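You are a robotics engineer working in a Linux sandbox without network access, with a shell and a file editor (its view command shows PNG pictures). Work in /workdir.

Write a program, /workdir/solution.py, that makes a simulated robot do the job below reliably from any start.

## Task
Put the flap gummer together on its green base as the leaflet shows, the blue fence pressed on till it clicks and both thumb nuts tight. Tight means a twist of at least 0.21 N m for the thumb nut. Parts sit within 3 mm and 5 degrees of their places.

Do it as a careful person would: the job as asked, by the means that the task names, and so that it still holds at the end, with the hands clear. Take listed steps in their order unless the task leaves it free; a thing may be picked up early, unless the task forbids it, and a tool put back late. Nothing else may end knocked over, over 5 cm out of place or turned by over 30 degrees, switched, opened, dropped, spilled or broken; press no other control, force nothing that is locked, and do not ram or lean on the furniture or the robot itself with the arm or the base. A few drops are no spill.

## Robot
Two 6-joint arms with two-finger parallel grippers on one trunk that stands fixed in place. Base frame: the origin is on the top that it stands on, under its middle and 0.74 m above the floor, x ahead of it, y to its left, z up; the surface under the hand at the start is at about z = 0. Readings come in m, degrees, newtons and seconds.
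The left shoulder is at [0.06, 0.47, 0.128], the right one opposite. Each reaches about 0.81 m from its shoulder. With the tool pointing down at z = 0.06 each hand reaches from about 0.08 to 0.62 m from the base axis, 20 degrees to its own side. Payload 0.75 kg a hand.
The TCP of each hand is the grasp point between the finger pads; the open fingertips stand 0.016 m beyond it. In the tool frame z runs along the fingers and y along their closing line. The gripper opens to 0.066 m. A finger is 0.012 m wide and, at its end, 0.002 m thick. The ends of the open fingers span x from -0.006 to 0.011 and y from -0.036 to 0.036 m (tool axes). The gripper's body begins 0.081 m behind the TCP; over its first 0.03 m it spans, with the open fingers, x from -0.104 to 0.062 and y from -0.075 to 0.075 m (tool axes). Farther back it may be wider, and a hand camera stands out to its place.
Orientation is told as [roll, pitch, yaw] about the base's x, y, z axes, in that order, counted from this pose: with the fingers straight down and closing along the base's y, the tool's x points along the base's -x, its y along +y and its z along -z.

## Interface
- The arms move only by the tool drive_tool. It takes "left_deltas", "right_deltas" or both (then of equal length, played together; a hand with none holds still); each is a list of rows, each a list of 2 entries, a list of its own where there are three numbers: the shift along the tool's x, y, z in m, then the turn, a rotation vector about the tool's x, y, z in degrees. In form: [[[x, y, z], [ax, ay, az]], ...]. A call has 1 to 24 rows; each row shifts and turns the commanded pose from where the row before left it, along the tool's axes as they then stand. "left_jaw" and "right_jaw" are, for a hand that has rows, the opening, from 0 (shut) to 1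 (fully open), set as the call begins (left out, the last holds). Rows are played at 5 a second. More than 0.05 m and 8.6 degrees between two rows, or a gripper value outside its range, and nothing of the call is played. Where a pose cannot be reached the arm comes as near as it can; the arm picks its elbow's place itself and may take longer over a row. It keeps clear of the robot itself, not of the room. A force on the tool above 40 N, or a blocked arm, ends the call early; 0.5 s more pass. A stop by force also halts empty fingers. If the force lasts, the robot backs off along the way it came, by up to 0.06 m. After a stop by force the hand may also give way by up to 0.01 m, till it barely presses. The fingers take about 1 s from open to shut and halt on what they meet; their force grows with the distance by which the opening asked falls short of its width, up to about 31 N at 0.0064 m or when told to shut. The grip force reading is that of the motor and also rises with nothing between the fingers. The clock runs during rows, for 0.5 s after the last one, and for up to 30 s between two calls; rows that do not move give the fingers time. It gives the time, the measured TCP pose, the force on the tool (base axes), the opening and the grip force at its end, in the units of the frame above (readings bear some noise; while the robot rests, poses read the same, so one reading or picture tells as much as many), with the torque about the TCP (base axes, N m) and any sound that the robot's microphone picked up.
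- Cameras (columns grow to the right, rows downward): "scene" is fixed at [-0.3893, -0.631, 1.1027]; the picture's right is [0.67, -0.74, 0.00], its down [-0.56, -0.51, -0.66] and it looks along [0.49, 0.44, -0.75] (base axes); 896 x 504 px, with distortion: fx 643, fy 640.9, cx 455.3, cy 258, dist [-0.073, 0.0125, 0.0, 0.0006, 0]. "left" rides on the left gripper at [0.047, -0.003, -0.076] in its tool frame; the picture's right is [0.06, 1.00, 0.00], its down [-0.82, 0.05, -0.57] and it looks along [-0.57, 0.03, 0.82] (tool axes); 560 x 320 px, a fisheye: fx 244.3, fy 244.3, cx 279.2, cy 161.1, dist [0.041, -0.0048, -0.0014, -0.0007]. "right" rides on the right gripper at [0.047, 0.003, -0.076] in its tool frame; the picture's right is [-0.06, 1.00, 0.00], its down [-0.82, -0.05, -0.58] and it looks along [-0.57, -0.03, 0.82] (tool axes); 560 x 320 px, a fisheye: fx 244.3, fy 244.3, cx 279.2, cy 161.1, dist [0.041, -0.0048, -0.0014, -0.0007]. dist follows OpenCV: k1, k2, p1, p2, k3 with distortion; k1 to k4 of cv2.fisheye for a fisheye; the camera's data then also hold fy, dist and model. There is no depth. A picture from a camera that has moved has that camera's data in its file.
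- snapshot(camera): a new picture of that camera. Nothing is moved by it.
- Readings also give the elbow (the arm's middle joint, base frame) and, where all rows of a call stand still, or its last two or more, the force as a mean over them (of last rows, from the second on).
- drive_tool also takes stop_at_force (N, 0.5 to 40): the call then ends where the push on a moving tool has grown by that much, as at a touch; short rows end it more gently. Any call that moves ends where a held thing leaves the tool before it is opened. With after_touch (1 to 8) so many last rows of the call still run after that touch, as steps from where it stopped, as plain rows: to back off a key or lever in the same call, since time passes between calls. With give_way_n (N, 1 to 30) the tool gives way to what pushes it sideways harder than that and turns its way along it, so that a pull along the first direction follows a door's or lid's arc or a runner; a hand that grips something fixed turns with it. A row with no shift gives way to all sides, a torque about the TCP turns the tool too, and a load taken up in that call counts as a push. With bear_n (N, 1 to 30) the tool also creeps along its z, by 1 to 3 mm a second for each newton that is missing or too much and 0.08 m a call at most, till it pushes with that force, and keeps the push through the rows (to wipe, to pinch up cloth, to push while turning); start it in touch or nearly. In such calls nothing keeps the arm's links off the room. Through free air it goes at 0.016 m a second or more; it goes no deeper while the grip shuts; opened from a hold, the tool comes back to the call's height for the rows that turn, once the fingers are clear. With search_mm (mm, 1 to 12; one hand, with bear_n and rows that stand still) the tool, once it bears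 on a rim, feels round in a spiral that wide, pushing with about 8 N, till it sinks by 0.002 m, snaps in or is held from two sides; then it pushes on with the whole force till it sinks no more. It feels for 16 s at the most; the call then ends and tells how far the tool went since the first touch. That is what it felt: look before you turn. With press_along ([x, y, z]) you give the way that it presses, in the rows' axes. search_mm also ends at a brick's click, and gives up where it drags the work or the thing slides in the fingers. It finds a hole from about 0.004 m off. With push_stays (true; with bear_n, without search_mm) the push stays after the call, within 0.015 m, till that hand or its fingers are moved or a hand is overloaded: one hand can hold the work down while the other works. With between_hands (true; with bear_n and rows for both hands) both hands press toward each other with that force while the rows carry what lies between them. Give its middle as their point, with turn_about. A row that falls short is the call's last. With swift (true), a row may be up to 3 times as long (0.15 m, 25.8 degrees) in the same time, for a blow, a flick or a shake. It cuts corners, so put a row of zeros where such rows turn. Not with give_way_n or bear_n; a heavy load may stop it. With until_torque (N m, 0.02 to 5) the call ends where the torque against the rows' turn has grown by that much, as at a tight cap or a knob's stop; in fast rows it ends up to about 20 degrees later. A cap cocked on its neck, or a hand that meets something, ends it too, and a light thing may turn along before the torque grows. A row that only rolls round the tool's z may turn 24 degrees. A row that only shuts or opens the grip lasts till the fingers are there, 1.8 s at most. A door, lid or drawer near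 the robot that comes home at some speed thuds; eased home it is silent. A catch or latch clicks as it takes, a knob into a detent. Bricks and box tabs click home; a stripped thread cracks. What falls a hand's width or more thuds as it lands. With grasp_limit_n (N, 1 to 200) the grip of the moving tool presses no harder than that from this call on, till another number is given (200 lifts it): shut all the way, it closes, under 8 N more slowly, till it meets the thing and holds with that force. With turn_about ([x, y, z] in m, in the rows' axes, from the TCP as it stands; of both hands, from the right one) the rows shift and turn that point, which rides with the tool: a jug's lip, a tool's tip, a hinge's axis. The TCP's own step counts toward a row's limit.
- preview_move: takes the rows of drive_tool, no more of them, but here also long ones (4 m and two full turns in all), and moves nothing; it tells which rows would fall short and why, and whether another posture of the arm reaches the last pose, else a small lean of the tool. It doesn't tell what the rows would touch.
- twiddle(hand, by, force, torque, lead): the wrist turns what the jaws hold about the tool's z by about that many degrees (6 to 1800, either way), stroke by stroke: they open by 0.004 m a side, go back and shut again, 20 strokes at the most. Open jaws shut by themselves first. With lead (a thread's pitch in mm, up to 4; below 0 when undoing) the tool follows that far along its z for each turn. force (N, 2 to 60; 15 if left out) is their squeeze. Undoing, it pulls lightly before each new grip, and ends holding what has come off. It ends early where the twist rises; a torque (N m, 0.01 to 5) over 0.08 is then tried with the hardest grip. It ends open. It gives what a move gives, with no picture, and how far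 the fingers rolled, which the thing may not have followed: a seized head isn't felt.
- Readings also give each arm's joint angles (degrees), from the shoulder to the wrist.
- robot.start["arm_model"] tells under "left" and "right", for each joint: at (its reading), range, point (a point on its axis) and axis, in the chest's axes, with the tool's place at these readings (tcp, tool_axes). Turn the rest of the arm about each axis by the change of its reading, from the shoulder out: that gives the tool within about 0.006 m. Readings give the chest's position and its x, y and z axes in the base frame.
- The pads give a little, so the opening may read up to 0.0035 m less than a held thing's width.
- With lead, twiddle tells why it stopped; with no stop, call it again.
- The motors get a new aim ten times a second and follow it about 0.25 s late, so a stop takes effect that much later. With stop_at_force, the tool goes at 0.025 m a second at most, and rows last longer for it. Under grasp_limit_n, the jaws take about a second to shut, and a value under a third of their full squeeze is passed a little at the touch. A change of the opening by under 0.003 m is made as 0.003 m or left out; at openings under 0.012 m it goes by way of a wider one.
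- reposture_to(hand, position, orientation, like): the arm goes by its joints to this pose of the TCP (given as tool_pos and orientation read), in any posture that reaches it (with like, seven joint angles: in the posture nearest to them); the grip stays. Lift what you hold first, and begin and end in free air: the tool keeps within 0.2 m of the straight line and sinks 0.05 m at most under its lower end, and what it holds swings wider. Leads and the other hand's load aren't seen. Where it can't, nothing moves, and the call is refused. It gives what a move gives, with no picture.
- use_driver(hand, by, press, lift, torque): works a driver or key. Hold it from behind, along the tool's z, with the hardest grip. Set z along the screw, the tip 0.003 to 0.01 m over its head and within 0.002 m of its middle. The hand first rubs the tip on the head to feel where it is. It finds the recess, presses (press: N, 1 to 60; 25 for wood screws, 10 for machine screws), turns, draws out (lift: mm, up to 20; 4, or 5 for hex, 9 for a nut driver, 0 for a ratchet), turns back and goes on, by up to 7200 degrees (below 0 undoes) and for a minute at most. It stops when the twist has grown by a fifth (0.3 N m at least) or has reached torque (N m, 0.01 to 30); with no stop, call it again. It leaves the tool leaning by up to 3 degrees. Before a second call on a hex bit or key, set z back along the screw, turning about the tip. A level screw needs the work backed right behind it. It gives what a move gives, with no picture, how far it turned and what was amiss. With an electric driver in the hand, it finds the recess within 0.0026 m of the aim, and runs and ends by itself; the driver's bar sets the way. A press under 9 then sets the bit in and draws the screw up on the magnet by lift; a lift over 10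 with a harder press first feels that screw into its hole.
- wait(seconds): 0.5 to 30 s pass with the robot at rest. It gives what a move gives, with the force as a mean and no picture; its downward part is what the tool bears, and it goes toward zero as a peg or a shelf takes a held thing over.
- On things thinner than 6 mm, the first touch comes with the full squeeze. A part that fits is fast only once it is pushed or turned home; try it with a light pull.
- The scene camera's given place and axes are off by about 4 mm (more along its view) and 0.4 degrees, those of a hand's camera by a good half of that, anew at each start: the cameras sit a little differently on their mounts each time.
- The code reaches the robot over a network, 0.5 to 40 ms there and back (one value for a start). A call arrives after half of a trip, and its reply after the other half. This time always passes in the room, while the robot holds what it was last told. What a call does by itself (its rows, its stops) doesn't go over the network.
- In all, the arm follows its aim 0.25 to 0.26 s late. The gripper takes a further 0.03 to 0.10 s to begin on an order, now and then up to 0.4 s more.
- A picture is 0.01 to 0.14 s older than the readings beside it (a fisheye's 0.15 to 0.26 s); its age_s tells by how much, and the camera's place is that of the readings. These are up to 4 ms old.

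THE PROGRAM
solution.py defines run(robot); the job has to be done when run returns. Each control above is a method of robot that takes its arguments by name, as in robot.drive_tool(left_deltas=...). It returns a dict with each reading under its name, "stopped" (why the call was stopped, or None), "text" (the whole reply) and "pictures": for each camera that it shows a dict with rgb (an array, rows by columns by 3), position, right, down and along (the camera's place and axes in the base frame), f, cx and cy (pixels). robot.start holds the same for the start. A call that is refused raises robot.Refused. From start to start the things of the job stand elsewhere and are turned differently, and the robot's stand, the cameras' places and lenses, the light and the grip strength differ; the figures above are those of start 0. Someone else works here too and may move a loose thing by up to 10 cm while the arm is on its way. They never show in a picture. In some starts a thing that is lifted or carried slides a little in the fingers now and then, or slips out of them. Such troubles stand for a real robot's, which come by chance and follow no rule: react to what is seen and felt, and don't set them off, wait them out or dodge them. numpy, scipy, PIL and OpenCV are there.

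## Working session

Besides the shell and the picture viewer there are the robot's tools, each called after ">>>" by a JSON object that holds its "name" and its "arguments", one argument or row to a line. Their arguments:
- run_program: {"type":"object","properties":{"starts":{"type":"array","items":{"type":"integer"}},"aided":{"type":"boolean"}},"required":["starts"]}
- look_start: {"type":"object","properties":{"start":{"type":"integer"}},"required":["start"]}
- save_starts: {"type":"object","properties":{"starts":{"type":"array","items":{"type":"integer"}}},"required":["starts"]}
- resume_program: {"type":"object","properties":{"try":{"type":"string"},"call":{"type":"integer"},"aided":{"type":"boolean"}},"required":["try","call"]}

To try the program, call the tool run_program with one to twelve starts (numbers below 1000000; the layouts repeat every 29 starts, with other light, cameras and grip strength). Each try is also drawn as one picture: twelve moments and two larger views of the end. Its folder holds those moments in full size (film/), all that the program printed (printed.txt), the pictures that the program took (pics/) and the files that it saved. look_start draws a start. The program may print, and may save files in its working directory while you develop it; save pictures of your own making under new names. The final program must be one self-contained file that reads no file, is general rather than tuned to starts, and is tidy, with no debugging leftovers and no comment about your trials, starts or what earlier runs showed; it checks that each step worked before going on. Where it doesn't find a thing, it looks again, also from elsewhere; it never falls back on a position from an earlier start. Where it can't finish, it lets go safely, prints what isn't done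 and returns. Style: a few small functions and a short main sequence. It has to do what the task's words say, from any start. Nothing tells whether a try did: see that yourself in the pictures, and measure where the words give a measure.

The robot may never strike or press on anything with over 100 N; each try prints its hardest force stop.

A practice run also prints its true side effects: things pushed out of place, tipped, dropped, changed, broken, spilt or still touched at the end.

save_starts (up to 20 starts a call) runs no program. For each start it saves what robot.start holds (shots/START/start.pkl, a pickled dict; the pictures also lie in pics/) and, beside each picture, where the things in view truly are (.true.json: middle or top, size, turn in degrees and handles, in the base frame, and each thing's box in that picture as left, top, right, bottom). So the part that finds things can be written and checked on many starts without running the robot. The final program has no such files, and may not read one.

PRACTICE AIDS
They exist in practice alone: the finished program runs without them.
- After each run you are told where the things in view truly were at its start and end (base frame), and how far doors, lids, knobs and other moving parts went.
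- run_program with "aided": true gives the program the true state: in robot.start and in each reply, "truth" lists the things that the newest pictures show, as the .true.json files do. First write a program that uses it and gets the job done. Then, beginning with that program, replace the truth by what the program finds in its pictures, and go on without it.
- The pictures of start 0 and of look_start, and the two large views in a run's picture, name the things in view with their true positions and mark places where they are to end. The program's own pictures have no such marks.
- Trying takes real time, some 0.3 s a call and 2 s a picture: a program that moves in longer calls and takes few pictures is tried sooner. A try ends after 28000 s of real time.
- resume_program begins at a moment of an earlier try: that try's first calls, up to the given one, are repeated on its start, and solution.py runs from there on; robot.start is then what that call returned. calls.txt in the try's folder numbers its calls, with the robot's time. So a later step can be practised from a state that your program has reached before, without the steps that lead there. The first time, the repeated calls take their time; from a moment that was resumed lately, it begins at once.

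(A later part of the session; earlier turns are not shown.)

```bash
cd /workdir && cat src/d_arm.py src/e_room.py
```

```text
# ---------------------------------------------------------------- arms

STILL = [[0, 0, 0], [0, 0, 0]]
LIMITS = np.array([[-75.7, -40, 20, -85, 15, -168], [75.7, 79, 160, 85, 123, 168]]) * DEG


def hand_balls():
    """Balls that fill the shut hand, with some room to spare round its body: x, y, z, radius and the finger's side."""
    balls = [(x, y, -84, 19, 0) for x in (-7, 7) for y in np.linspace(-63, 63, 8)]
    balls += [(x, y, -101, 18, 0) for x in (-68, -83, -98) for y in (-11, 11)]
    balls += [(52, 0, -82, 15, 0), (40, 0, -98, 22, 0), (-5, 0, -114, 42, 0), (-85, 0, -122, 36, 0)]
    balls += [(0, 0, z, 42, 0) for z in (-150, -185, -220)]
    for z in (14.5, 11, 6, 0, -8, -18, -30, -43, -58):
        t = min((16 - z) / 61, 1.1)
        r = max(0.4 + 11 * t, 1.2)
        balls += [(x, s * (4 * t + r), z, r, s) for x in np.linspace(r - 4 - 16 * t, 10 + 16 * t - r, 3) for s in BOTH]
    return np.array(balls) * [MM, MM, MM, MM, 1]


HAND = hand_balls()


def about(axis, angles):
    """Rotation matrices about the y (1) or z (2) axis."""
    R = np.zeros(np.shape(angles) + (3, 3))
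    i, j = (axis + 1) % 3, (axis + 2) % 3
    R[..., axis, axis] = 1
    R[..., i, i] = R[..., j, j] = np.cos(angles)
    R[..., j, i] = np.sin(angles)
    R[..., i, j] = -R[..., j, i]
    return R


class Linkage:
    """An arm's geometry. Its six angles: swivel, upper arm from upright, elbow, forearm roll, wrist, hand roll."""

    def __init__(self, start, side):
        model = start['arm_model'][side]
        chain = np.array([model['point'][1], model['point'][3], model['point'][5], model['tcp']])
        self.shoulder = chain[0] + start['chest position']
        self.upper, self.fore, self.hand = norm(np.diff(chain, axis=0), axis=1)

    def joints(self, q):
        """Elbow, wrist and the forearm's axes."""
        swivel = about(2, q[..., 0])
        forearm = swivel @ about(1, q[..., 1] + q[..., 2])
        elbow = self.shoulder + self.upper * (swivel @ about(1, q[..., 1]))[..., 2]
        return elbow, elbow + self.fore * forearm[..., 2], forearm

    def forward(self, q):
        _, wrist, forearm = self.joints(q)
        T = np.tile(np.eye(4), q.shape[:-1] + (1, 1))
        T[..., :3, :3] = forearm @ about(2, q[..., 3]) @ about(1, q[..., 4]) @ about(2, q[..., 5])
        T[..., :3, 3] = wrist + self.hand * T[..., :3, 2]
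        return T

    def inverse(self, T):
        """Angles for tool poses; out of reach, the elbow comes out straight."""
        x, y, z = np.moveaxis(T[..., :3, 3] - self.hand * T[..., :3, 2] - self.shoulder, -1, 0)
        a, b = self.upper, self.fore
        elbow = np.arccos(np.clip((x * x + y * y + z * z - a * a - b * b) / (2 * a * b), -1, 1))
        upper = np.arctan2(np.hypot(x, y), z) - np.arctan2(b * np.sin(elbow), a + b * np.cos(elbow))
        swivel = np.arctan2(y, x)
        M = (about(2, swivel) @ about(1, upper + elbow)).swapaxes(-1, -2) @ T[..., :3, :3]
        return np.stack([swivel, upper, elbow, np.arctan2(M[..., 1, 2], M[..., 0, 2]),
                         np.arccos(np.clip(M[..., 2, 2], -1, 1)), np.arctan2(M[..., 2, 1], -M[..., 2, 0])], -1)

    def clearance(self, q, width, things, load=np.zeros((0, 3)), most=0.04):
        """The least gap to some things in each posture, for the arm and the points of a load in its hand."""
        tool, (elbow, wrist, _) = self.forward(q), self.joints(q)
        hand = np.vstack([HAND, np.pad(load, ((0, 0), (0, 2)))])
        local = hand[:, :3] + np.multiply.outer(width, np.outer(hand[:, 4], [0, 0.5, 0]))
        corner = self.shoulder + (about(2, q[:, 0]) @ about(1, q[:, 1] - 0.2))[..., 2] * 0.3
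        links = [corner, *(elbow + (wrist - elbow) * t for t in np.linspace(0, 0.85, 6))]
        balls = np.concatenate([local @ tool[:, :3, :3].swapaxes(1, 2) + tool[:, None, :3, 3], np.stack(links, 1)], 1)
        return clearance(balls, np.r_[hand[:, 3], [0.045] * len(links)], things, most)


def camera_pose(picture):
    u, _, v = np.linalg.svd(np.array([picture['right'], picture['down'], picture['along']]).T)
    T = pose(picture['position'])
    T[:3, :3] = u @ v
    return T


class Arm(Linkage):
    """One arm. The motors' angles are in read; q and tool are what they truly stand for."""

    def __init__(self, robot, side):
        super().__init__(robot.start, side)
        self.robot, self.side = robot, side
        self.offsets, self.sightings, self.postures = np.zeros(7), [], []
        self.take(robot.start)
        self.command, self.adrift, self.learned = self.read, True, np.zeros((2, 6))
        self.part = self.held = self.grip = self.span = None
        self.sounds = []
        picture = robot.start['pictures'][side]
        self.mount = inv(self.tool) @ camera_pose(picture)
        view = View(picture, self.mount)
        fingers = fit_pose(view, [(finger_shape(self.width), np.eye(4))], spread(3, 0.12))
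        self.mount = inv(fingers.pose) @ self.mount
        self.window = View(picture, self.mount, [(finger_shape(self.width), np.eye(4))])
        self.openness = np.minimum(cv2.distanceTransform(np.pad(self.window.clear, 1).astype(np.uint8), cv2.DIST_L2, 3) / 25, 1)

    def take(self, reply):
        turn = Rotation.from_euler('xyz', reply[self.side + '_orientation'], degrees=True).as_rotvec()
        self.read = self.inverse(pose(reply[self.side + '_tool_pos'], turn) @ DOWN)
        self.push, self.twist = reply[self.side + '_contact_force'][2], reply[self.side + '_wrist_torque'][2]
        self.width, self.reply = reply[self.side + '_width'], reply

    def error(self, q, offsets=None):
        """How far the joints are from their readings: a constant part, and a sag that grows with the reach."""
        offsets = self.offsets if offsets is None else offsets
        error = q * 0 + offsets[:6]
        error[..., 1] += offsets[6] * (np.sin(q[..., 1]) - 0.4)
        return error

    @property
    def q(self):
        return self.read + self.error(self.read)

    @property
    def tool(self):
        return self.forward(self.q)

    def room(self, q):
        """How far each joint is from the end of its range."""
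        return np.minimum(q - self.error(q) - LIMITS[0], LIMITS[1] - q + self.error(q))

    def allows(self, q):
        return self.room(q).min(-1) > 0

    def call(self, control, **arguments):
        """Use one of the robot's controls; gives why it stopped short, if it did."""
        try:
            self.take(getattr(self.robot, control)(**arguments))
        except self.robot.Refused as refusal:
            raise Trouble(f'{control} was refused: {refusal}')
        self.sounds.append(self.reply.get('heard') or '')
        return self.reply['stopped'] or next((text for name, text in self.reply.items() if 'out of reach' in name), None)

    def drive(self, rows, **options):
        why = self.call('drive_tool', **{self.side + '_deltas': rows}, **options)
        if why or 'bear_n' in options:
            self.reset()
        return why

    def reset(self):
        """Set the motors' aim anew to where the arm stands: a stop or a search leaves it at some unknown place."""
        down = np.clip((self.inverse(raised(self.tool, -2 * MM)) - self.q) / (0.05 * DEG), -1, 1)
        self.command, self.adrift = self.read + self.lead(self.q, down * np.clip(0.3 + self.push / 10, 0, 1)), True
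        aim = self.forward(self.command)
        turn = Rotation.from_matrix((aim @ DOWN)[:3, :3]).as_euler('xyz', degrees=True)
        with suppress(Trouble):
            self.adrift = bool(self.call('reposture_to', hand=self.side, position=aim[:3, 3].tolist(),
                                         orientation=turn.tolist(), like=self.reply[self.side + '_joint angles']))

    def heard(self, sound):
        return any(sound in text for text in self.sounds)

    def rows(self, aims):
        """Rows for drive_tool that lead the motors by the joints through some angles."""
        path = [self.command]
        for aim in aims:
            line = self.forward(np.linspace(path[-1], aim, 21))
            d = vector(inv(line[:-1]) @ line[1:]) * 20
            count = max(norm(d[:, :3], axis=1).max() / 0.042, norm(d[:, 3:], axis=1).max() / (8.2 * DEG))
            path += list(np.linspace(path[-1], aim, int(count) + 2)[1:])
        poses = self.forward(np.array(path))
        return [[d[:3].tolist(), (d[3:] / DEG).tolist()] for d in (vector(inv(a) @ b) for a, b in zip(poses, poses[1:]))]

    def play(self, aims=(), hold=0, jaw=None, **options):
        """Aim the motors at these angles in turn, then stand for some rows."""
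        rows = self.rows(aims) + [STILL] * hold
        if jaw is not None:
            options[self.side + '_jaw'] = float(min(jaw / 0.066, 1))
        for first in range(0, len(rows), 24):
            if why := self.drive(rows[first:first + 24], **options):
                raise Trouble(f'the {self.side} arm stopped: {why}')
        self.command = aims[-1] if len(aims) else self.command
        if abs(self.command - self.read).max() > 6 * DEG:
            self.reset()
            raise Trouble(f'the {self.side} arm did not get where it was sent')

    def lead(self, q, way):
        """How far a motor's aim has to be ahead of its joint: against the load, and against friction on its way."""
        upper, fore = np.sin(q[..., 1, None]), np.sin(q[..., 1, None] + q[..., 2, None])
        load = [0, 0.49, 0.12, 0, 0, 0] - upper * [0, 0.95, 0, 0, 0, 0] - fore * [0, 1.08, 0.77, 0, 0, 0]
        friction = [0.24, 0.4, 0.48, 0.12, 0.17, 0.28] + abs(upper) * [0, 0.53, 0, 0, 0, 0]
        return load * DEG + self.learned[0] + way * np.maximum(friction * DEG + self.learned[1], 0)

    def steer(self, postures, learn=False, **options):
        """Take the joints through some postures; in free air, learn from how short of the last one they end."""
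        q = np.vstack([self.q, *postures])
        way = np.clip(np.diff(q, axis=0) * len(postures) / (0.05 * DEG), -1, 1)
        self.play(q[1:] - self.error(q[1:]) + self.lead(q[1:], way), **options)
        short = np.clip(q[-1] - self.q, -0.4 * DEG, 0.4 * DEG)
        if learn and not self.adrift:
            self.learned = np.clip(self.learned + 0.15 * np.array([short, short * way[-1]]), -0.5 * DEG, 0.5 * DEG)

    def glide(self, T, pace=8 * MM, learn=True, **options):
        """Go gently and straight to a pose."""
        d = vector(inv(self.tool) @ T)
        count = int(max(norm(d[:3]), norm(d[3:]) * 0.15) / pace) + 1
        q = self.inverse(np.array([self.tool @ step(d * k) for k in np.linspace(0, 1, count + 1)]))
        if (self.room(q[-1]) < np.array([-0.6, -2, -7, -20, -2, -6]) * DEG).any() or abs(np.diff(q, axis=0)).max() > 1:
            raise Trouble(f'the {self.side} arm does not reach')
        self.steer(q[1:], learn, **options)

    def trim(self, goal, held, tolerance):
        """Turn the wrist's joints, which move finest, till a dip would bring a held frame to a goal."""
        for _ in range(5):
            q, change = self.q, np.zeros(6)
            for _ in range(2):
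                frames = self.forward(q + change + np.eye(7, 6, -1) * 1e-4) @ held
                misses = vector(inv(goal) @ frames)[:, [0, 1, 2, 5]] * [1, 1, 1, 0.06]
                slopes = (misses[1:] - misses[0]).T / 1e-4 * [0, 1, 0, 1, 1, 1]
                change -= np.linalg.solve(slopes.T @ slopes + np.eye(6) * 1e-4, slopes.T @ misses[0])
            change[1] = 0
            say('      trim', (change / DEG).round(2), (slopes @ change / MM).round(1))  # dev
            if norm((slopes @ change)[[0, 1, 3]]) < tolerance:
                break
            self.steer([q + np.clip(change, -2 * DEG, 2 * DEG)], learn=True, hold=1)

    def dip(self, depth, learn=False):
        """Lower the hand by the upper arm alone, which adds no error to the side."""
        turn = depth / norm(self.tool[:2, 3] - self.shoulder[:2]) * np.eye(6)[1]
        self.steer(np.linspace(self.q, self.q + turn, int(abs(depth) / (4 * MM)) + 2)[1:], learn)

    def roll(self, angle, pace, **options):
        """Roll the hand to an angle, pace degrees a row; gives why it stopped short, if it did."""
        turn = (angle - self.command[5]) / DEG
        count = int(abs(turn) / pace) + 1
        self.command = np.r_[self.command[:5], angle]
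        return self.drive([[[0, 0, 0], [0, 0, turn / count]]] * count + [STILL], **options)

    def bear(self, force, rows, **options):
        """Press straight down, going as far as that takes it."""
        below = self.inverse(raised(self.tool, -0.02))
        way = unit(apply(inv(self.forward(self.read)), self.forward(below - self.error(below))[:3, 3]))
        self.drive([STILL] * rows, bear_n=force, press_along=way.tolist(), **options)
        say('      bear', force, options, brief(self.reply, self.side), 'ADRIFT' * self.adrift)  # dev

    def look(self):
        picture = self.robot.snapshot(camera=self.side)['pictures'][self.side]
        return View(picture, self.tool @ self.mount, [(finger_shape(self.width), self.tool)])

    def note(self, view, fit):
        """Keep a sighting of the base, in place of any from much the same posture."""
        slopes = vector(inv(fit.pose) @ self.forward(self.q + np.eye(6) * 1e-4) @ inv(self.tool) @ fit.pose).T / 1e-4
        noise = inv(fit.information + np.eye(6) * 100) + slopes @ slopes.T * (0.2 * DEG) ** 2 + np.eye(6) * 1e-7
        self.sightings = [s for s in self.sightings if abs(s[0] - self.read).max() > 0.1]
        self.sightings.append((self.read, inv(self.tool) @ fit.pose, inv(np.linalg.cholesky(noise))))

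    def misses(self, offsets, base):
        """How badly offsets and a pose of the base explain the sightings, in standard deviations."""
        prior = offsets / np.array([1.5, 1.5, 1.5, 2.5, 2.5, 2.5, 1]) / DEG
        if not self.sightings:
            return prior
        read, seen, weight = map(np.array, zip(*self.sightings))
        misses = np.einsum('nij,nj->ni', weight, vector(inv(self.forward(read + self.error(read, offsets)) @ seen) @ base))
        return np.r_[prior, (misses / (1 + (misses ** 2).sum(1, keepdims=True) / 30) ** 0.25).ravel()]


def calibrate(arms, base):
    """Fit both arms' joint offsets and the base's place to all sightings of the base; gives that place."""
    def misses(x):
        return np.concatenate([arm.misses(own, flat(x[0], x[1], 0, x[2])) for arm, own in zip(arms, x[3:].reshape(2, -1))])

    x = least_squares(misses, np.r_[base[:2, 3], heading(base), arms[0].offsets, arms[1].offsets], x_scale=0.01, max_nfev=10).x
    arms[0].offsets, arms[1].offsets = x[3:].reshape(2, -1)
    return flat(x[0], x[1], 0, x[2])


# ---------------------------------------------------------------- the room

def upright(height, T, pad):
    return Thing(Shape(slab(1, 1, 0, height, 'black')), T, pad)


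def level_at(height):
    return Thing(Shape(slab(4000, 4000, -1000, 0, 'table')), flat(z=height))


class Room:
    """A chart of where the table is bare, and the walls, leaflets and parts of the robot that stand on it."""

    CELL = 5 * MM

    def __init__(self, arms):
        self.cells = np.stack(np.meshgrid(np.arange(-0.15, 0.95, self.CELL), np.arange(-0.9, 1.0, self.CELL), 0), -1)[:, :, 0]
        self.sum, self.weight = np.zeros((2, *self.cells.shape[:2]))
        self.known = self.sum > 0
        self.robot = [upright(20, flat(), 0.054), upright(70, flat(), 0.042), upright(500, flat(z=0.095) @ tilted(lean=-19), 0.03)]
        plate = Shape(slab(204, 90, 0, 20, 'black'), slab(90, 204, 0, 20, 'black'), slab(160, 160, 0, 20, 'black'))
        for arm in arms:
            self.robot += [Thing(plate, flat(*arm.shoulder[:2])), upright(90, flat(*arm.shoulder[:2]), 0.07)]
        self.span = abs(arms[0].shoulder[1]) + 0.105

    def chart(self, view):
        pixels = view.project(self.cells).astype(np.float32)
        distance = norm(self.cells - view.pose[:3, 3], axis=-1)
        weight = cv2.remap(view.clear, pixels, None, cv2.INTER_NEAREST) * (distance < view.range + 0.1) / distance ** 8
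        self.sum += weight * cv2.remap(likeness(cv2.GaussianBlur(view.image, (0, 0), 1), 'table'), pixels, None, cv2.INTER_LINEAR)
        self.weight += weight
        self.bare = cv2.morphologyEx((self.sum > 0.62 * self.weight).astype(np.uint8), cv2.MORPH_OPEN, np.ones((2, 2))) > 0
        self.erase([])
        x, y, _ = self.cells[self.free > 0.02].T
        self.corner = np.array([max(x.max(), 0.6), max(y.max(), self.span - 0.02)]) + 0.02
        walls = Shape(box(0, 1000, -3000, 1000, -1000, 2000, 'table'), box(-3000, 1000, 0, 1000, -1000, 2000, 'table'))
        self.things = [*self.robot, Thing(walls, flat(*self.corner)), *self.leaflets()]

    def erase(self, things):
        """Take things that are known by themselves off the chart, with their shadows."""
        self.known |= clearance(self.cells[:, :, None] + 0.01 * UP, 0, things) < 0.02
        self.free = cv2.distanceTransform((self.bare | self.known).astype(np.uint8), cv2.DIST_L2, 5) * self.CELL

    def leaflets(self):
        """Leaflets lean back toward the wall from a long straight edge with bare table before it and at its ends."""
        layer = cv2.GaussianBlur(np.where(self.weight > 0, self.bare - 0.5, 0), (0, 0), 1.5)
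        probes = [(layer, x, y, weight / 27) for y in np.linspace(-0.19, 0.19, 9)
                  for x, weight in ((-0.01, 1), (0.01, -1), (0.06, -0.5), (0.12, -0.5))]
        probes += [(layer, 0.015, s * y, weight / 9) for s in BOTH for y, weight in ((0.222, 1), (0.198, -1))]
        best, turn = match_probes(probes, np.arange(-10, 10.1) * DEG, self.CELL)
        best *= abs(self.corner[0] - 0.22 - self.cells[..., 0]) < 0.11
        peaks = (best >= cv2.dilate(best, np.ones((81, 41)))) & (best > 0.4)
        sheet = Shape(box(0, 100, -212, 212, 0, 305, 'white'))
        return [Thing(sheet, flat(*at, yaw) @ tilted(lean=26)) for at, yaw in zip(self.cells[peaks], turn[peaks])]

    def room_at(self, points):
        """How far these points are from anything but bare table."""
        j, i, _ = np.moveaxis(((points - self.cells[0, 0]) / self.CELL).round().astype(int), -1, 0)
        return self.free[np.clip(i, 0, self.free.shape[0] - 1), np.clip(j, 0, self.free.shape[1] - 1)]
```

```bash
cd /workdir && cat src/f_bench.py src/g_plan.py
```

```text
# ---------------------------------------------------------------- the bench

LEVERS = np.array([0.45, 0.45, 0.3, 0.2, 0.2, 0.14])


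class Part(Thing):
    def __init__(self, kind, T):
        super().__init__(kind.shape, T)
        self.kind, self.seat = kind, None

    @property
    def middle(self):
        return self.pose[:3, 3]


class Bench:
    """The arms, and all that is known of what lies around them."""

    def __init__(self, robot):
        self.robot, self.random = robot, np.random.default_rng(0)
        self.arms = [Arm(robot, side) for side in ('left', 'right')]
        self.room, self.base, self.parts, self.headroom, self.busy = Room(self.arms), None, [], 0.16, None
        self.lost = {}
        picture = robot.start['pictures']['scene']
        self.scene = View(picture, camera_pose(picture))
        self.room.chart(self.scene)

    def loose(self, kind=None):
        return [part for part in self.parts if not part.seat and kind in (None, part.kind)]

    def filled(self, seat):
        return any(part.seat is seat for part in self.parts)

    def forget(self, part):
        self.parts.remove(part)
        self.lost[part.kind] = part.middle

    def built(self, base=None, but=None):
        """The base and what sits on it, as shapes and poses."""
        base = self.base if base is None else base
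        return [(BASE.shape, base), *((part.shape, base @ part.seat.pose) for part in self.parts if part.seat not in (None, but))]

    def lying(self, but=None):
        held = [arm.part for arm in self.arms]
        return [part for part in self.loose() if part is not but and part not in held]

    def bodies(self, near, but=None):
        """Shapes and poses that may hide what lies at a point."""
        bodies = self.built() + [(part.shape, part.pose) for part in self.lying(but)]
        return [(shape, T) for shape, T in bodies if norm(T[:2, 3] - near[:2]) < 0.13 + norm(shape.high[:2])]

    def obstacles(self, but=None, floor=-4 * MM):
        built = [] if self.base is None else [Thing(*body) for body in self.built()]
        return [level_at(floor), *self.room.things, *built, *self.lying(but)]

    def route(self, arm, goal, width):
        """Postures that lead to a goal by a short way that keeps well clear of everything."""
        things, load = self.obstacles(floor=self.headroom), apply(arm.held, arm.part.shape.dots) if arm.part else np.zeros((0, 3))
        ways = arm.forward(arm.q + self.random.uniform(-0.6, 1.6, (150, 1)).clip(0, 1) * (goal - arm.q))
        ways[:, :2, 3] += (arm.shoulder[:2] - ways[:, :2, 3]) * self.random.uniform(-0.1, 0.3, (150, 1))
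        ways[:, 2, 3] += self.random.uniform(0.02, 0.18, 150)
        nodes = arm.inverse(ways)
        nodes = nodes[arm.allows(nodes)]
        nodes = np.vstack([arm.q, goal, nodes[arm.clearance(nodes, width, things, load) > 0.025][:30]])
        length = norm((nodes[:, None] - nodes) * LEVERS, axis=-1) + 1e-3
        cost, gaps = length + 0.05, {}
        while True:
            before, path = dijkstra(cost, indices=1, return_predecessors=True)[1], [0]
            while path[-1] != 1:
                path.append(before[path[-1]])
            legs = list(zip(path, path[1:]))
            if all(leg in gaps for leg in legs):
                break
            for i, j in set(legs) - set(gaps):
                gap = arm.clearance(np.linspace(nodes[i], nodes[j], int(length[i, j] / 0.015) + 3), width, things, load)
                gaps[i, j] = gaps[j, i] = gap
                cost[i, j] = cost[j, i] = cost[i, j] + length[i, j] * 20 * np.mean((np.maximum(0.03 - gap, 0) / 0.02) ** 3)
        gap = np.concatenate([gaps[leg] for leg in legs])
        if gap.min() < min(0, gap[0] - 5 * MM):
            raise Trouble(f'no clear way for the {arm.side} arm')
        return nodes[path[1:]]

    def travel(self, arm, goal, jaw=None):
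        """Take an arm to a posture, with the other one out of the way."""
        self.park(self.arms[arm is self.arms[0]])
        self.swing(arm, goal, jaw)

    def swing(self, arm, goal, jaw=None):
        if arm.adrift:
            arm.reset()
        arm.steer(self.route(arm, goal, max(arm.width, jaw or 0)), jaw=jaw, hold=1)

    def park(self, arm):
        if abs(arm.tool[1, 3]) < 0.37 or arm.tool[2, 3] < 0.2:
            goal = arm.inverse(flat(0.33, 0.87 * arm.shoulder[1], 0.25) @ DOWN)
            self.swing(arm, np.r_[goal[:5], np.clip(arm.q[5], -1, 1)])

    def outlooks(self, arm):
        """Postures high over the table with the hand pointing down."""
        swivels = np.sign(arm.shoulder[1]) * np.arange(-73, 18, 15) * DEG
        tools = [flat(*arm.shoulder[:2], 0.23, swivel) @ flat(reach, yaw=roll * DEG) @ DOWN
                 for swivel in swivels for reach in (0.26, 0.34, 0.42) for roll in range(-160, 161, 40)]
        q = arm.inverse(np.array(tools))
        q = q[arm.allows(q)]
        return q[arm.clearance(q, 0.066, self.obstacles()) > 0.03]

    def look_over(self, points, wanted, arms=None):
        """Look from a new posture that shows much of some points. Gives the arm, its view and how well each shows."""
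        choices = []
        for arm in arms or self.arms:
            q = self.outlooks(arm)
            local = (points - arm.forward(q)[:, None, :3, 3]) @ arm.forward(q)[:, :3, :3]
            pixels = arm.window.project(local).astype(np.float32)
            shown = cv2.remap(arm.openness, pixels, None, cv2.INTER_NEAREST)
            shown *= np.minimum(0.37 / norm(local - arm.mount[:3, 3], axis=-1), 1) ** 5
            gain = shown @ wanted / (1 + 0.5 * norm((q - arm.q) * LEVERS, axis=1))
            for earlier in arm.postures:
                gain *= 1 - 0.8 * np.exp(-(norm((q - earlier) * LEVERS, axis=1) / 0.15) ** 2)
            best = gain.argmax()
            choices.append((gain[best] * (1.0 if arm is self.busy else 0.7), arm, q[best], shown[best]))
        _, arm, q, shown = max(choices, key=lambda choice: choice[0])
        self.busy, arm.postures = arm, [*arm.postures[-15:], q]
        self.travel(arm, q, jaw=0.066)
        return arm, arm.look(), shown

    def patch(self, middle, reach):
        """Points on the table within reach of a point and of an arm."""
        cells = self.room.cells[::7, ::7].reshape(-1, 3)
        reached = np.any([norm(cells[:, :2] - arm.shoulder[:2], axis=1) < 0.66 for arm in self.arms], axis=0)
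        cells = cells[reached & (norm(cells[:, :2] - middle[:2], axis=1) < reach) & (cells[:, 0] > -0.05)]
        return cells[clearance(cells[:, None], 0, self.room.things) > 0]


# ---------------------------------------------------------------- finding things

def fit_base(bench, view, T, doubt, around=()):
    """Fit the base near the pose T, with those parts on it that have no play."""
    bodies, around = [(BASE.shape, T)], list(around)
    for part in bench.parts:
        if part.seat:
            (around if part.kind in (PAN, GUMMER, RUBBER, NUT) else bodies).append((part.shape, T @ part.seat.pose))
    fit = fit_pose(view, bodies, doubt, around, coarse=False)
    for _ in range(2):
        if fit.share < 0.72:
            again = fit_pose(view, [(shape, fit.pose @ inv(T) @ at) for shape, at in bodies], doubt, around)
            fit = max(fit, again, key=lambda fit: fit.share)
    return fit


def find_base(bench):
    """Find the base, and from several views of it learn how far each arm's joints are from their readings."""
    guesses = spot(bench.scene, BASE, np.array([0.3, 0.0]), 0.4)
    aim = guesses[0][1] if guesses else None
    for arm in bench.arms:
        for _ in range(12):
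            points = bench.patch(np.array([0.3, 0.0]), 0.3) if aim is None else apply(aim, BASE.shape.dots[::10])
            _, view, _ = bench.look_over(points, np.ones(len(points)), [arm])
            for _, T in spot(view, BASE, points.mean(0), 0.3, 1):
                fit = fit_base(bench, view, T, spread(9, 2.5))
                fit = fit_pose(view, [(BASE.shape, fit.pose)], spread(4, 1), coarse=False)
                if fit.share > 0.6 and fit.count > 150:
                    arm.note(view, fit)
                    aim = bench.base = calibrate(bench.arms, fit.pose)
            if len(arm.sightings) >= 4:
                break
        else:
            raise Trouble(f'the {arm.side} hand does not see the green base')


def level(kind, T):
    """The pose T without the tilt that a part at rest cannot have."""
    return flat(*T[:3, 3], heading(T)) @ pose(turn=(0, -np.arcsin(T[2, 0]) * kind.rolls, 0))


def recognise(bench, view, kind, T, but=None):
    """Fit a part that was spotted at T, no lower than the table; the fit's quality is 0 unless it is convincing."""
    around = bench.bodies(T[:3, 3], but)
    if kind.rolls:
        fit = fit_either_way(view, kind, T, around, 4, 14, 7)
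        fit = fit_part(view, kind, level(kind, fit.pose), around, 2, 6, 4)
    else:
        fit = fit_either_way(view, kind, T, around, 4 + 4 * (kind is REST), 3, 0.7)
    eye, middle = view.pose[:3, 3], fit.pose[:3, 3]
    fit.pose = pose((eye - middle) * max(kind.rise - middle[2], 0) / (eye[2] - middle[2])) @ fit.pose
    fit.quality = fit.share * fit.colour ** 0.5 * min(fit.count / 60, 1) ** 0.5 * (fit.share > 0.62 and fit.colour > 0.25)
    return fit


def claimed(bench, kind, T):
    """Whether a known part of the same colour lies at this place."""
    alike = [Thing(part.shape, bench.base @ part.seat.pose) if part.seat else part
             for part in bench.parts if part.kind.colour == kind.colour]
    return clearance(T[None, None, :3, 3] + UP * (kind.face[2] / 2 - kind.rise), 0, alike)[0] < 6 * MM


def missing(bench, kind):
    return kind.count - sum(part.kind is kind for part in bench.parts)


def gather(bench, views, kinds, middle, reach):
    """Add the parts of these kinds that show best in some views, as far as any are missing."""
    for kind in kinds:
        rollers = [(part.shape, part.pose) for part in bench.lying() if part.kind.rolls]
        spots = [(score, view, T) for view in views if missing(bench, kind)
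                 for score, T in spot(view, kind, middle, reach, covers=rollers)]
        spots = [found for found in sorted(spots, key=lambda found: -found[0]) if not claimed(bench, kind, found[2])]
        fits, tried = [], []
        for score, view, T in spots:
            if sum(norm(T[:2, 3] - at) < 0.02 for at in tried) < 3 and len(tried) < 6 + 4 * missing(bench, kind):
                tried.append(T[:2, 3])
                fit = recognise(bench, view, kind, T)
                fits.append((fit.quality * score, level(kind, fit.pose)))
        for quality, T in sorted(fits, key=lambda fit: -fit[0]):
            if quality > 0.2 and missing(bench, kind) and not claimed(bench, kind, T):
                bench.parts.append(Part(kind, T))


def survey(bench):
    """Look over all the table around the base, chart it and find the parts."""
    views, middle = [], bench.base[:3, 3]
    points = bench.patch(middle, 0.58)
    unseen = np.ones(len(points))
    while unseen.mean() > 0.05 and len(views) < 24:
        _, view, shown = bench.look_over(points, unseen)
        unseen *= 1 - 0.9 * shown
        views.append(view)
        bench.room.chart(view)
        unseen *= clearance(points[:, None], 0, bench.room.things) > 0
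    gather(bench, views, KINDS, middle, 0.6)
    bench.room.erase([Thing(BASE.shape, bench.base), *bench.parts])
    bench.headroom = 0.035


def search(bench, kind, near, reaches=(0.13, 0.3, 0.6)):
    """Look for a missing part, in ever wider circles round a point. Gives whether it was found."""
    count = missing(bench, kind)
    for reach in reaches:
        points = bench.patch(near, reach)
        unseen = np.ones(len(points))
        for _ in range(3 + int(40 * reach ** 2)):
            _, view, shown = bench.look_over(points, unseen)
            unseen *= 1 - 0.7 * shown
            gather(bench, [view], [kind], near, reach + 0.05)
            if missing(bench, kind) < count:
                return True
    return False


# ---------------------------------------------------------------- planning

LIFT = 0.06


def ease(arm, tools, rise, opening, things):
    """How easily the arm holds each of some poses and goes straight up from it: 0 at best, -inf if it cannot."""
    heights = np.linspace(0, rise, int(rise / 0.035) + 2)
    q = arm.inverse(np.stack([raised(tools, height) for height in heights], -3))
    room = arm.room(q).min(-2) / DEG
    able = (room.min(-1) > 0) & (np.ptp(q[..., 5], axis=-1) < 1)
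    q, opening = q[able], np.broadcast_to(opening, able.shape)[able].repeat(len(heights))
    gap = arm.clearance(q.reshape(-1, 6), opening, things, most=5 * MM).reshape(len(q), len(heights)).min(1)
    strain = (np.maximum([2.5, 0, 25, 0, 4, 18] - room[able], 0) / [1.2, 1, 12, 1, 3, 15]).sum(1)
    score = np.full(able.shape, -np.inf)
    score[able] = np.where(gap > 0, -(3.5 - gap / MM * 0.7) ** 2 - strain ** 2, -np.inf)
    return score


def opening(width):
    return np.minimum(width + 18 * MM, 66 * MM)


def picking(arm, kind, poses, things, grips=slice(None), turns=slice(None)):
    """Ease of picking a part up from each pose, with each turn of its symmetry and each grip."""
    poses = poses + np.maximum(kind.rise - poses[:, 2:3, 3:], 0) * (flat(z=1) - np.eye(4))
    tools = poses[:, None, None] @ kind.turns[turns, None] @ kind.grips[grips]
    return ease(arm, tools, LIFT, opening(kind.widths[grips]), things) + kind.turn_merit[turns, None]


def putting(arm, kind, poses, rise, things, grips=slice(None)):
    """Ease of putting a part down at each pose with each grip."""
    return ease(arm, poses[:, None] @ kind.grips[grips], rise, kind.widths[grips] + 8 * MM, things)


class Move:
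    """Which arm carries a part, by which turn and grip, and to where: a seat, or else a pose on the table."""

    def __init__(self, score, arm=None, part=None, turn=0, grip=0, goal=None, seat=None):
        self.score, self.arm, self.part, self.turn, self.grip, self.goal, self.seat = score, arm, part, turn, grip, goal, seat


def best_of(moves):
    return max([Move(-np.inf), *moves], key=lambda move: move.score)


def scatter(bench, kind, points):
    """Poses of a part that stands at each point, turned at random, and its dots."""
    poses = np.array([flat(*at, bench.random.uniform(-np.pi, np.pi)) for at in points + UP * kind.rise])
    return poses, kind.shape.dots @ poses[:, :3, :3].swapaxes(1, 2) + poses[:, None, :3, 3]


def free_spots(bench, kind, things, aside):
    """Poses at which a part can lie, and how good each is: on bare table or, for a moment, on a board of the gummer."""
    cells = bench.patch(bench.base[:3, 3], 0.5)
    cells = cells[bench.room.room_at(cells) > 0.02]
    odds = 0.15 + np.exp(-(cells[:, 1] / 0.12) ** 2)
    at = bench.random.choice(cells, 1500, p=odds / odds.sum()) + bench.random.uniform(-0.018, 0.018, (1500, 3)) * [1, 1, 0]
    poses, dots = scatter(bench, kind, at)
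    gap = np.minimum(bench.room.room_at(dots).min(1), clearance(dots, 0, things[1:]) - 5 * MM)
    spots, scores = [poses[gap > 0.01]], [-((0.03 - gap[gap > 0.01].clip(max=0.03)) / 0.012) ** 2]
    for board in [part for part in bench.parts if part.seat and part.kind in (FEED, DELIVERY) and not aside]:
        top = bench.base @ board.seat.pose @ flat(z=board.kind.face[2])
        poses, dots = scatter(bench, kind, apply(top, bench.random.uniform(-1, 1, (150, 3)) * [0.03, 0.004, 0]))
        fits = (abs(apply(inv(top), dots)[..., 1]).max(1) < 0.022) & (clearance(dots + 5 * MM * UP, 0, things) > 4 * MM)
        spots, scores = [*spots, poses[fits]], [*scores, np.full(fits.sum(), -3)]
    return np.concatenate(spots), np.concatenate(scores)


def to_come(bench, kind):
    """What will stand on the base by the time the last part of a kind is needed."""
    last = max(index for index, seat in enumerate(LEAFLET) if seat.kind is kind)
    return [Thing(BASE.shape, bench.base), *(Thing(seat.kind.shape, bench.base @ seat.pose) for seat in LEAFLET[:last])]


def plan(bench, part, seat, things, direct=True):
    """The best next move of a part toward its seat: straight there, or by way of a free spot on the table."""
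    kind, moves, first, last = part.kind, [], {}, {}
    seats = bench.base @ seat.pose @ (kind.turns if kind is NUT else kind.turns[:1])
    for arm in bench.arms:
        first[arm] = picking(arm, kind, part.pose[None], things)[0] + kind.merit
        last[arm] = putting(arm, kind, seats, seat.hover, things, kind.seating)
        totals = first[arm][:, None, kind.seating] + last[arm]
        turn, at, grip = np.unravel_index(totals.argmax(), totals.shape)
        moves += direct * [Move(totals.max(), arm, part, turn, kind.seating[grip], seats[at], seat)]
        last[arm] = last[arm].max(0) + kind.merit[kind.seating]
    if best_of(moves).score > max(scores.max() for scores in last.values()) - 5:
        return best_of(moves)
    spots, onward = free_spots(bench, kind, things, not direct)
    fixed = [thing for thing in things if not isinstance(thing, Part)] + ([] if direct else to_come(bench, kind))
    ahead = [np.full(len(spots), -60)]
    for arm, scores in last.items():
        grips = np.argsort(-scores)[:8 if kind is not NUT else 1]
        again = picking(arm, kind, spots, fixed, kind.seating[grips], slice(kind.symmetry))
        ahead.append((again.max(1) + scores[grips]).max(1))
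    onward = onward + np.max(ahead, axis=0) - 3 - 2 * norm(spots[:, :2, 3] - bench.base[:2, 3], axis=1)
    best = np.argsort(-onward)[:250]
    for arm, picks in first.items():
        grips = np.argsort(-picks.max(0))[:12]
        totals = putting(arm, kind, spots[best], LIFT, things, grips) + picks.max(0)[grips] + onward[best, None]
        at, grip = np.unravel_index(totals.argmax(), totals.shape)
        moves.append(Move(totals.max(), arm, part, picks[:, grips[grip]].argmax(), grips[grip], spots[best[at]]))
    return best_of(moves)


def hemmed_in(bench, part):
    """Whether a part would be much harder to take once the parts before it are built up."""
    now, later = (max((picking(arm, part.kind, part.pose[None], things) + part.kind.merit).max() for arm in bench.arms)
                  for things in (bench.obstacles(part), bench.obstacles(part) + to_come(bench, part.kind)))
    return later < now - 6


def lying_on(bench, thing):
    """The loose parts that lie on a thing, or reach well over it."""
    length, width, _ = (thing.shape.high - thing.shape.low) / MM
    middle = (thing.shape.high + thing.shape.low) / 2 * [1, 1, 0]
    above = Thing(Shape(slab(length, width, -100, 200, 'white')), thing.pose @ pose(middle))
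    return [part for part in bench.lying(thing) if part.kind is not REST and part.middle[2] > thing.pose[2, 3] + 5 * MM
            and clearance(apply(part.pose, part.shape.dots * [1, 0.3, 1])[None], 0, [above])[0] < -2 * MM]


def set_aside(bench, part):
    """The best move that takes a part out of the way, or else what lies on it."""
    part = [*lying_on(bench, part), part][0]
    return plan(bench, part, next(seat for seat in LEAFLET if seat.kind is part.kind), bench.obstacles(part), direct=False)


def next_move(bench, seat):
    """What to carry next so as to fill a seat: a part for it, or one that is in the way."""
    on_base = lying_on(bench, Thing(BASE.shape, bench.base))
    parts = [part for part in on_base if part.kind is seat.kind] or bench.loose(seat.kind)
    if not parts:
        raise Trouble(f'no {seat.kind.name} is to be seen')
    best = best_of(plan(bench, part, seat, bench.obstacles(part)) for part in parts)
    part = best.part or parts[0]
    near = [other for other in bench.loose() if other.kind is not REST and norm(other.middle - bench.base[:3, 3]) < 0.28]
    hemmed = [other for other in near if seat is LEAFLET[0] and hemmed_in(bench, other)]
    for other in on_base + hemmed + lying_on(bench, part):
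        move = set_aside(bench, other)
        if move.part and other is not part:
            return move
    if best.score < -20:
        for other in sorted(bench.lying(part), key=lambda other: norm(other.middle - part.middle))[:3]:
            things = [thing for thing in bench.obstacles(part) if thing is not other]
            if other.kind is not REST and plan(bench, part, seat, things).score > best.score + 10:
                move = set_aside(bench, other)
                if move.part:
                    return move
    return best
```

```bash
cd /workdir && cat src/h_handling.py
```

```text
# ---------------------------------------------------------------- handling

def holds(arm):
    return arm.part is not None and -5 * MM < arm.width - arm.span < 3 * MM


def pinched(held, grip):
    """The pose in the hand nearest to held that the fingers allow: they centre a part and turn it square to them."""
    return step(vector(held @ grip) * [1, 0, 1, 0, 1, 0]) @ inv(grip)


def follow(bench, arm, part):
    """Look at a lying part and bring its pose up to date."""
    kind, view, around = part.kind, arm.look(), bench.bodies(part.middle, part)
    for slide in (3, 8):
        fit = fit_either_way(view, kind, part.pose, around, slide, slide, 0.7 + 2 * kind.rolls, odds=1.15)
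        say('   follow %.2f %.2f %d' % (fit.share, fit.colour, fit.count), inv(part.pose) @ fit.pose)  # dev
        if fit.share > 0.55 and fit.colour > 0.2 and fit.count > 40:
            part.pose = level(kind, fit.pose)
            return
    bench.forget(part)
    raise Trouble(f'the {kind.name} is not where it was')


def clear_rise(bench, arm):
    """How far to lift the hand so that it is free, with its part off any post."""
    if arm.part and clearance(apply(arm.tool @ arm.held, arm.part.shape.dots)[None], 0, [Thing(POSTS, bench.base)])[0] < 0:
        return max(POSTS.high[2] + 0.015 - (arm.tool @ arm.held)[2, 3] + arm.part.kind.rise, LIFT)
    return LIFT


def pick(bench, move):
    arm, part, kind = move.arm, move.part, move.part.kind
    planned, turn, arm.grip, arm.span = part.pose, kind.turns[move.turn], kind.grips[move.grip], kind.widths[move.grip]
    bench.travel(arm, arm.inverse(raised(part.pose @ turn @ arm.grip, LIFT)), jaw=opening(arm.span))
    for height in (24 * MM, 5 * MM):
        follow(bench, arm, part)
        if norm(planned[:2, 3] - part.middle[:2]) > 0.016 or abs(wrap(heading(planned) - heading(part.pose))) > 10 * DEG:
            raise Trouble(f'the {kind.name} has been moved')
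        arm.glide(raised(part.pose @ turn @ arm.grip, height), pace=7 * MM, hold=1)
    follow(bench, arm, part)
    grasp = part.pose @ turn @ arm.grip
    upright = inv(grasp) @ flat(*grasp[:3, 3])
    arm.trim(grasp @ upright, upright, 1.2 * MM)
    for _ in range(3):
        if abs(arm.tool[2, 3] - grasp[2, 3]) > 1.2 * MM:
            arm.dip(arm.tool[2, 3] - grasp[2, 3], learn=True)
    say('   grasp miss', inv(arm.tool) @ grasp)  # dev
    arm.play(hold=2, jaw=0)
    arm.part, arm.held = part, pinched(inv(arm.tool) @ part.pose @ turn, arm.grip)
    say('   width %.1f' % (arm.width / MM), arm.held @ arm.grip)  # dev
    if not holds(arm):
        raise Trouble(f'the fingers missed the {kind.name}')
    arm.glide(raised(arm.tool, clear_rise(bench, arm)), pace=12 * MM, learn=False, hold=1)
    check_hold(bench, arm, arm.look(), 1.5)


def check_hold(bench, arm, view, doubt=0.6):
    """See how the part sits in the fingers; it may have slid."""
    if not holds(arm):
        raise Trouble(f'the {arm.part.kind.name} has slipped out')
    held = pinched(arm.held, arm.grip)
    body, around = [(arm.part.shape, arm.tool @ held)], bench.bodies(arm.tool[:3, 3])
    fit = fit_pose(view, body, seen_from(held, spread([doubt, 0.3, doubt], [0.3, doubt, 0.3])), around, coarse=False)
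    say('   held %.2f %d' % (fit.share, fit.count), inv(arm.tool) @ fit.pose @ arm.grip)  # dev
    if fit.share < 0.75:
        wide = fit_pose(view, body, seen_from(held, spread([4, 0.4, 4], [0.4, 6, 0.4])), around)
        if wide.share > max(fit.share + 0.2, 0.55) and wide.count > 1.3 * fit.count:
            say('   held WIDE %.2f %d' % (wide.share, wide.count), inv(arm.tool) @ wide.pose @ arm.grip)  # dev
            fit = wide
    arm.held = inv(arm.tool) @ fit.pose


def withdraw(arm, opening, rise):
    """Open the fingers and draw them straight up."""
    start = arm.tool
    arm.play(hold=2, jaw=opening)
    say('   opened', inv(start) @ arm.tool, arm.reply[arm.side + '_grasp_force'])  # dev
    arm.glide(raised(start, 0.02), pace=5 * MM, learn=False)
    arm.glide(raised(start, rise), pace=15 * MM, learn=False, hold=1)


def release(arm, rise):
    """Ease off, let go and draw back."""
    arm.steer([arm.q])
    part, arm.part = arm.part, None
    part.pose = level(part.kind, arm.tool @ arm.held)
    withdraw(arm, arm.span + (6 if part.kind.rolls else 9) * MM, rise)


def height(arm, goal):
    """How high the held part is over a goal."""
    return (inv(goal) @ arm.tool @ arm.held)[2, 3]


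def lower(arm, goal, force):
    """Take the held part straight down toward a goal, till it bears on something."""
    aim = height(arm, goal)
    while arm.push < force and aim > -10 * MM:
        aim = max(aim - 12 * MM, min(aim - 2.5 * MM, -1 * MM))
        arm.glide(raised(goal @ inv(arm.held), aim), pace=4.5 * MM, learn=False)
        say('   lowered %.0f' % (aim / MM), inv(goal) @ arm.tool @ arm.held, brief(arm.reply, arm.side))  # dev


def put_down(bench, arm, goal):
    bench.travel(arm, arm.inverse(raised(goal @ inv(arm.held), LIFT)))
    check_hold(bench, arm, arm.look())
    arm.glide(raised(goal @ inv(arm.held), 10 * MM))
    lower(arm, raised(goal, 1.5 * MM), 5)
    release(arm, LIFT)


def view_of_base(bench, arm, view, base, around):
    fit = fit_base(bench, view, base, seen_from(inv(arm.tool) @ base, spread(2, 0.25)), around)
    say('   base %.2f %d' % (fit.share, fit.count), inv(base) @ fit.pose)  # dev
    return fit


def line_up(bench, arm, entry, base):
    """Bring the held part just over the pose entry on the base; gives the base's pose as seen from there."""
    for _ in range(5):
        view = arm.look()
        check_hold(bench, arm, view)
        fit = view_of_base(bench, arm, view, base, [(arm.part.shape, arm.tool @ arm.held)])
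        if fit.share < 0.45:
            raise Trouble('the base does not show as it should')
        base = fit.pose
        miss = vector(inv(base @ entry) @ arm.tool @ arm.held)
        say('  over entry', step(miss))  # dev
        if 1.5 * MM < miss[2] < 9 * MM and norm(miss[:2]) < 4 * MM and norm(miss[3:5]) < 1.6 * DEG:
            break
        arm.glide(raised(base @ entry @ inv(arm.held), max(5 * MM, 0.15 * miss[2])), pace=6 * MM, hold=1)
    arm.trim(base @ entry, arm.held, 0.9 * MM)
    return base


def slide_home(arm, goal):
    """Slide the held part down its guides, feeling for the way where it catches. Gives whether it got there."""
    felt = 0
    for catches in range(7):
        lower(arm, goal, 7)
        if height(arm, goal) < (1.3, 2.0, 3.0)[min(felt, 2)] * MM:
            return True
        felt += height(arm, goal) < 4 * MM
        if catches % 3 < 2:
            arm.bear(6, 4, search_mm=3 + catches % 3)
        else:
            aside = flat(yaw=2.4 * catches)[:3, 0] * 1.5 * MM
            arm.glide(pose(aside) @ raised(goal @ inv(arm.held), height(arm, goal) + 4 * MM), learn=False)
            arm.dip(7 * MM)
        say('  caught', catches, inv(goal) @ arm.tool @ arm.held, brief(arm.reply, arm.side))  # dev
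    return False


def engage(bench, arm, seat, place):
    """Set the held part on its guides and slide it down them."""
    base, entry = bench.base, raised(place, seat.entry)
    for _ in range(2):
        base = line_up(bench, arm, entry, base)
        arm.dip(height(arm, base @ entry) + min(6 * MM, seat.entry - seat.stop))
        say('  dipped', inv(base @ entry) @ arm.tool @ arm.held, brief(arm.reply, arm.side))  # dev
        if slide_home(arm, base @ place @ seat.aim):
            return
        arm.glide(raised(base @ entry @ inv(arm.held), 20 * MM), pace=5 * MM, learn=False, hold=1)
    raise Trouble(f'the {seat.kind.name} does not go onto its guides')


def press_fence(arm):
    """Press the fence till it clicks, no harder than that takes: it overhangs the board's posts."""
    for force in (8, 10, 12, 15, 18):
        if not arm.heard('snap'):
            arm.bear(force, 8)
    if not arm.heard('snap'):
        raise Trouble('the paper fence does not click')


def inspect(bench, arm, part, seat):
    """Look at a part that was let go on its seat, and bring its pose up to date. Gives whether it sits right."""
    view, place = arm.look(), raised(seat.pose, seat.stop * (seat.kind is NUT))
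    base = view_of_base(bench, arm, view, bench.base, [(part.shape, bench.base @ place)])
    fit = fit_part(view, part.kind, base.pose @ place, bench.built(base.pose), 2, 2, 2)
    miss = vector(inv(base.pose @ place) @ fit.pose)
    say('  check base %.2f part %.2f %.2f %d' % (base.share, fit.share, fit.colour, fit.count), step(miss))  # dev
    if fit.share > 0.5:
        part.pose = bench.base @ inv(base.pose) @ fit.pose
    if base.share > 0.7:
        arm.note(view, base)
        bench.base = calibrate(bench.arms, bench.base)
    return fit.share * fit.colour > 0.27 and norm(miss[:2]) < 2.4 * MM and miss[2] < 4.5 * MM and abs(miss[4]) < 4 * DEG


def insert(bench, move):
    arm, seat = move.arm, move.seat
    bench.travel(arm, arm.inverse(raised(move.goal @ inv(arm.held), seat.hover)))
    arm.sounds.clear()
    engage(bench, arm, seat, inv(bench.base) @ move.goal)
    if seat.kind is FENCE:
        press_fence(arm)
    release(arm, seat.hover)
    for _ in range(3):
        if inspect(bench, arm, move.part, seat):
            move.part.seat = seat
            return
        arm.glide(raised(arm.tool, 0.02), hold=1, jaw=0.066)
    raise Trouble(f'the {seat.kind.name} does not sit right')


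def fill(bench, seat):
    """Carry the next part on the way to filling a seat. Gives whether it is filled."""
    for kind, near in [*bench.lost.items(), (seat.kind, bench.base[:3, 3])]:
        if missing(bench, kind) and (kind in bench.lost or not bench.loose(kind)):
            bench.lost.pop(kind, None)
            search(bench, kind, near)
    move = next_move(bench, seat)
    if move.part is None:
        bench.forget(bench.loose(seat.kind)[0])
        raise Trouble(f'no hand can take the {seat.kind.name}')
    say(f'MOVE {move.part.kind.name} {move.arm.side} score {move.score:.1f} {"seat" if move.seat else "relay"} grip', move.part.kind.grips[move.grip] @ DOWN, 'from', move.part.pose, 'to', move.goal)  # dev
    pick(bench, move)
    if move.seat:
        insert(bench, move)
    else:
        put_down(bench, move.arm, move.goal)
    return bench.filled(seat)


# ---------------------------------------------------------------- thumb nuts

STROKE = 140 * DEG
ROUND_NUT = NUT.widths[0] + 12 * MM


def take_nut(bench, arm, seat, rise, heights=(0,)):
    """Bring the open fingers round a nut on its stud, by way of some heights, and shut them. Gives how high it stands."""
    for above in heights:
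        view = arm.look()
        base = view_of_base(bench, arm, view, bench.base, []).pose
        fit = fit_pose(view, [(NUT.shape, base @ raised(seat.pose, rise))], spread([0.6, 0.6, 3], 0.3), bench.built(base, seat))
        rise = (inv(base @ seat.pose) @ fit.pose)[2, 3]
        aim = raised(flat(*fit.pose[:3, 3], heading(arm.tool @ DOWN)), above + 0.5 * MM) @ NUT.grips[0]
        say('   nut %.2f' % fit.share, inv(base @ seat.pose) @ fit.pose, 'aim', inv(arm.tool) @ aim)  # dev
        if fit.share < 0.4:
            raise Trouble('the thumb nut does not show on its stud')
        if norm(aim[:3, 3] - arm.tool[:3, 3]) > 1.6 * MM:
            arm.glide(aim, pace=6 * MM, hold=1)
    arm.play(hold=1, jaw=0)
    if abs(arm.width - NUT.widths[0]) > 5 * MM:
        raise Trouble('the fingers missed the thumb nut')
    return rise


def pull_up(arm, idle):
    """Turn the nut on in small steps while it takes more twist, which counts beyond the wrist's friction idle.

    Gives whether it resists, and whether it is tight. Fingers that slip on it creep round it, and can do no more.
    """
    start, twists, most = arm.tool[:2, 3], [0], 0
    for steps in range(12):
        arm.roll(arm.command[5] + 4 * DEG, 5)
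        twists.append(arm.twist - idle)
        most, slipping = max(most, np.mean(twists[-2:])), norm(arm.tool[:2, 3] - start) > 3 * MM
        if most > 0.33 or slipping or (steps > 3 and most < 0.1):
            break
    say('  twists', np.round(twists[1:], 2), 'idle %.2f' % idle, 'w', arm.width, 'slip' * slipping, arm.reply[arm.side + '_grasp_force'])  # dev
    return most > 0.1, most > (0.25 if slipping else 0.33)


def run_down(bench, arm, seat, rise):
    """Spin a nut down its thread, stroke by stroke, till it bears."""
    for _ in range(12):
        snug = arm.roll(STROKE, 13, until_torque=0.12)
        say('  stroke', (arm.read[5] / DEG).round(), arm.twist, arm.width, bool(snug))  # dev
        if snug or arm.width < NUT.widths[0] - 3 * MM:
            break
        arm.play(hold=1, jaw=ROUND_NUT)
        arm.roll(-STROKE, 23)
        rise = take_nut(bench, arm, seat, rise)


def tighten(bench, seat):
    """Take hold of a nut on its stud and pull it up, or first run it down. Gives whether it is tight."""
    tools = bench.base @ seat.pose @ NUT.turns @ NUT.grips[0]
    arm = max(bench.arms, key=lambda arm: ease(arm, tools, LIFT, ROUND_NUT, bench.room.things).max())
    bench.travel(arm, np.r_[arm.inverse(raised(tools[0], 0.05))[:5], -STROKE - 20 * DEG], jaw=ROUND_NUT)
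    say(f'MOVE tighten nut {arm.side} score 0 turn')  # dev
    idle = []
    for angle in np.linspace(-STROKE - 15 * DEG, -STROKE, 4):
        arm.roll(angle, 6)
        idle.append(arm.twist)
    rise = take_nut(bench, arm, seat, seat.stop / 2, (0.018, 0, 0))
    snug, tight = pull_up(arm, np.mean(idle))
    if not snug:
        run_down(bench, arm, seat, rise)
    withdraw(arm, ROUND_NUT, LIFT)
    if tight and rise > 3.5 * MM:
        raise Trouble('the thumb nut is stuck short of the tie bar')
    return tight


# ---------------------------------------------------------------- the job

def recover(bench):
    """After some trouble: raise the hands, and lay down what is still held."""
    for arm in bench.arms:
        if arm.part and not holds(arm):
            arm.part.pose = arm.tool @ arm.held
            bench.forget(arm.part)
            arm.part = None
        if not arm.part:
            arm.play(hold=2, jaw=max(arm.width + 8 * MM, 0.03))
        if arm.tool[2, 3] < 0.19:
            try:
                arm.glide(raised(arm.tool, clear_rise(bench, arm)), learn=False)
            except Trouble:
                arm.dip(-0.03)
        if arm.part:
            things = bench.obstacles()
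            spots, scores = free_spots(bench, arm.part.kind, things, True)
            scores = scores + ease(arm, spots @ inv(arm.held), LIFT, opening(arm.span), things)
            put_down(bench, arm, spots[scores.argmax()])


def insist(bench, work, seat):
    """Repeat some work on a seat till it is done, recovering from each trouble."""
    checkpoint(bench, seat, work)  # dev
    troubles, calm = 0, True
    for _ in range(14):
        try:
            if not calm:
                recover(bench)
            calm = True
            if work(bench, seat):
                return
        except Trouble as trouble:
            print(trouble)
            troubles, calm = troubles + 1, False
            if troubles == 6:
                break
    raise Trouble(f'giving up on the {seat.kind.name}')


def stand_back(bench):
    """Leave the hands empty and clear of the work."""
    for _ in range(3):
        try:
            recover(bench)
            for arm in bench.arms:
                bench.park(arm)
            return
        except Trouble as trouble:
            print(trouble)


def run(robot):
    bench = Bench(robot)
    steps = [*((fill, seat) for seat in LEAFLET), *((tighten, seat) for seat in LEAFLET if seat.kind is NUT)]
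    try:
        find_base(bench)
        survey(bench)
        say('base', bench.base)  # dev
        for arm in bench.arms: say('offsets', (arm.offsets / DEG).round(1))  # dev
        for part in bench.parts: say(part.kind.name, part.pose)  # dev
        while steps:
            insist(bench, *steps[0])
            steps.pop(0)
    except Trouble as trouble:
        print(f'{trouble}; not done:', ', '.join(f'{work.__name__} {seat.kind.name}' for work, seat in steps))
    stand_back(bench)
```

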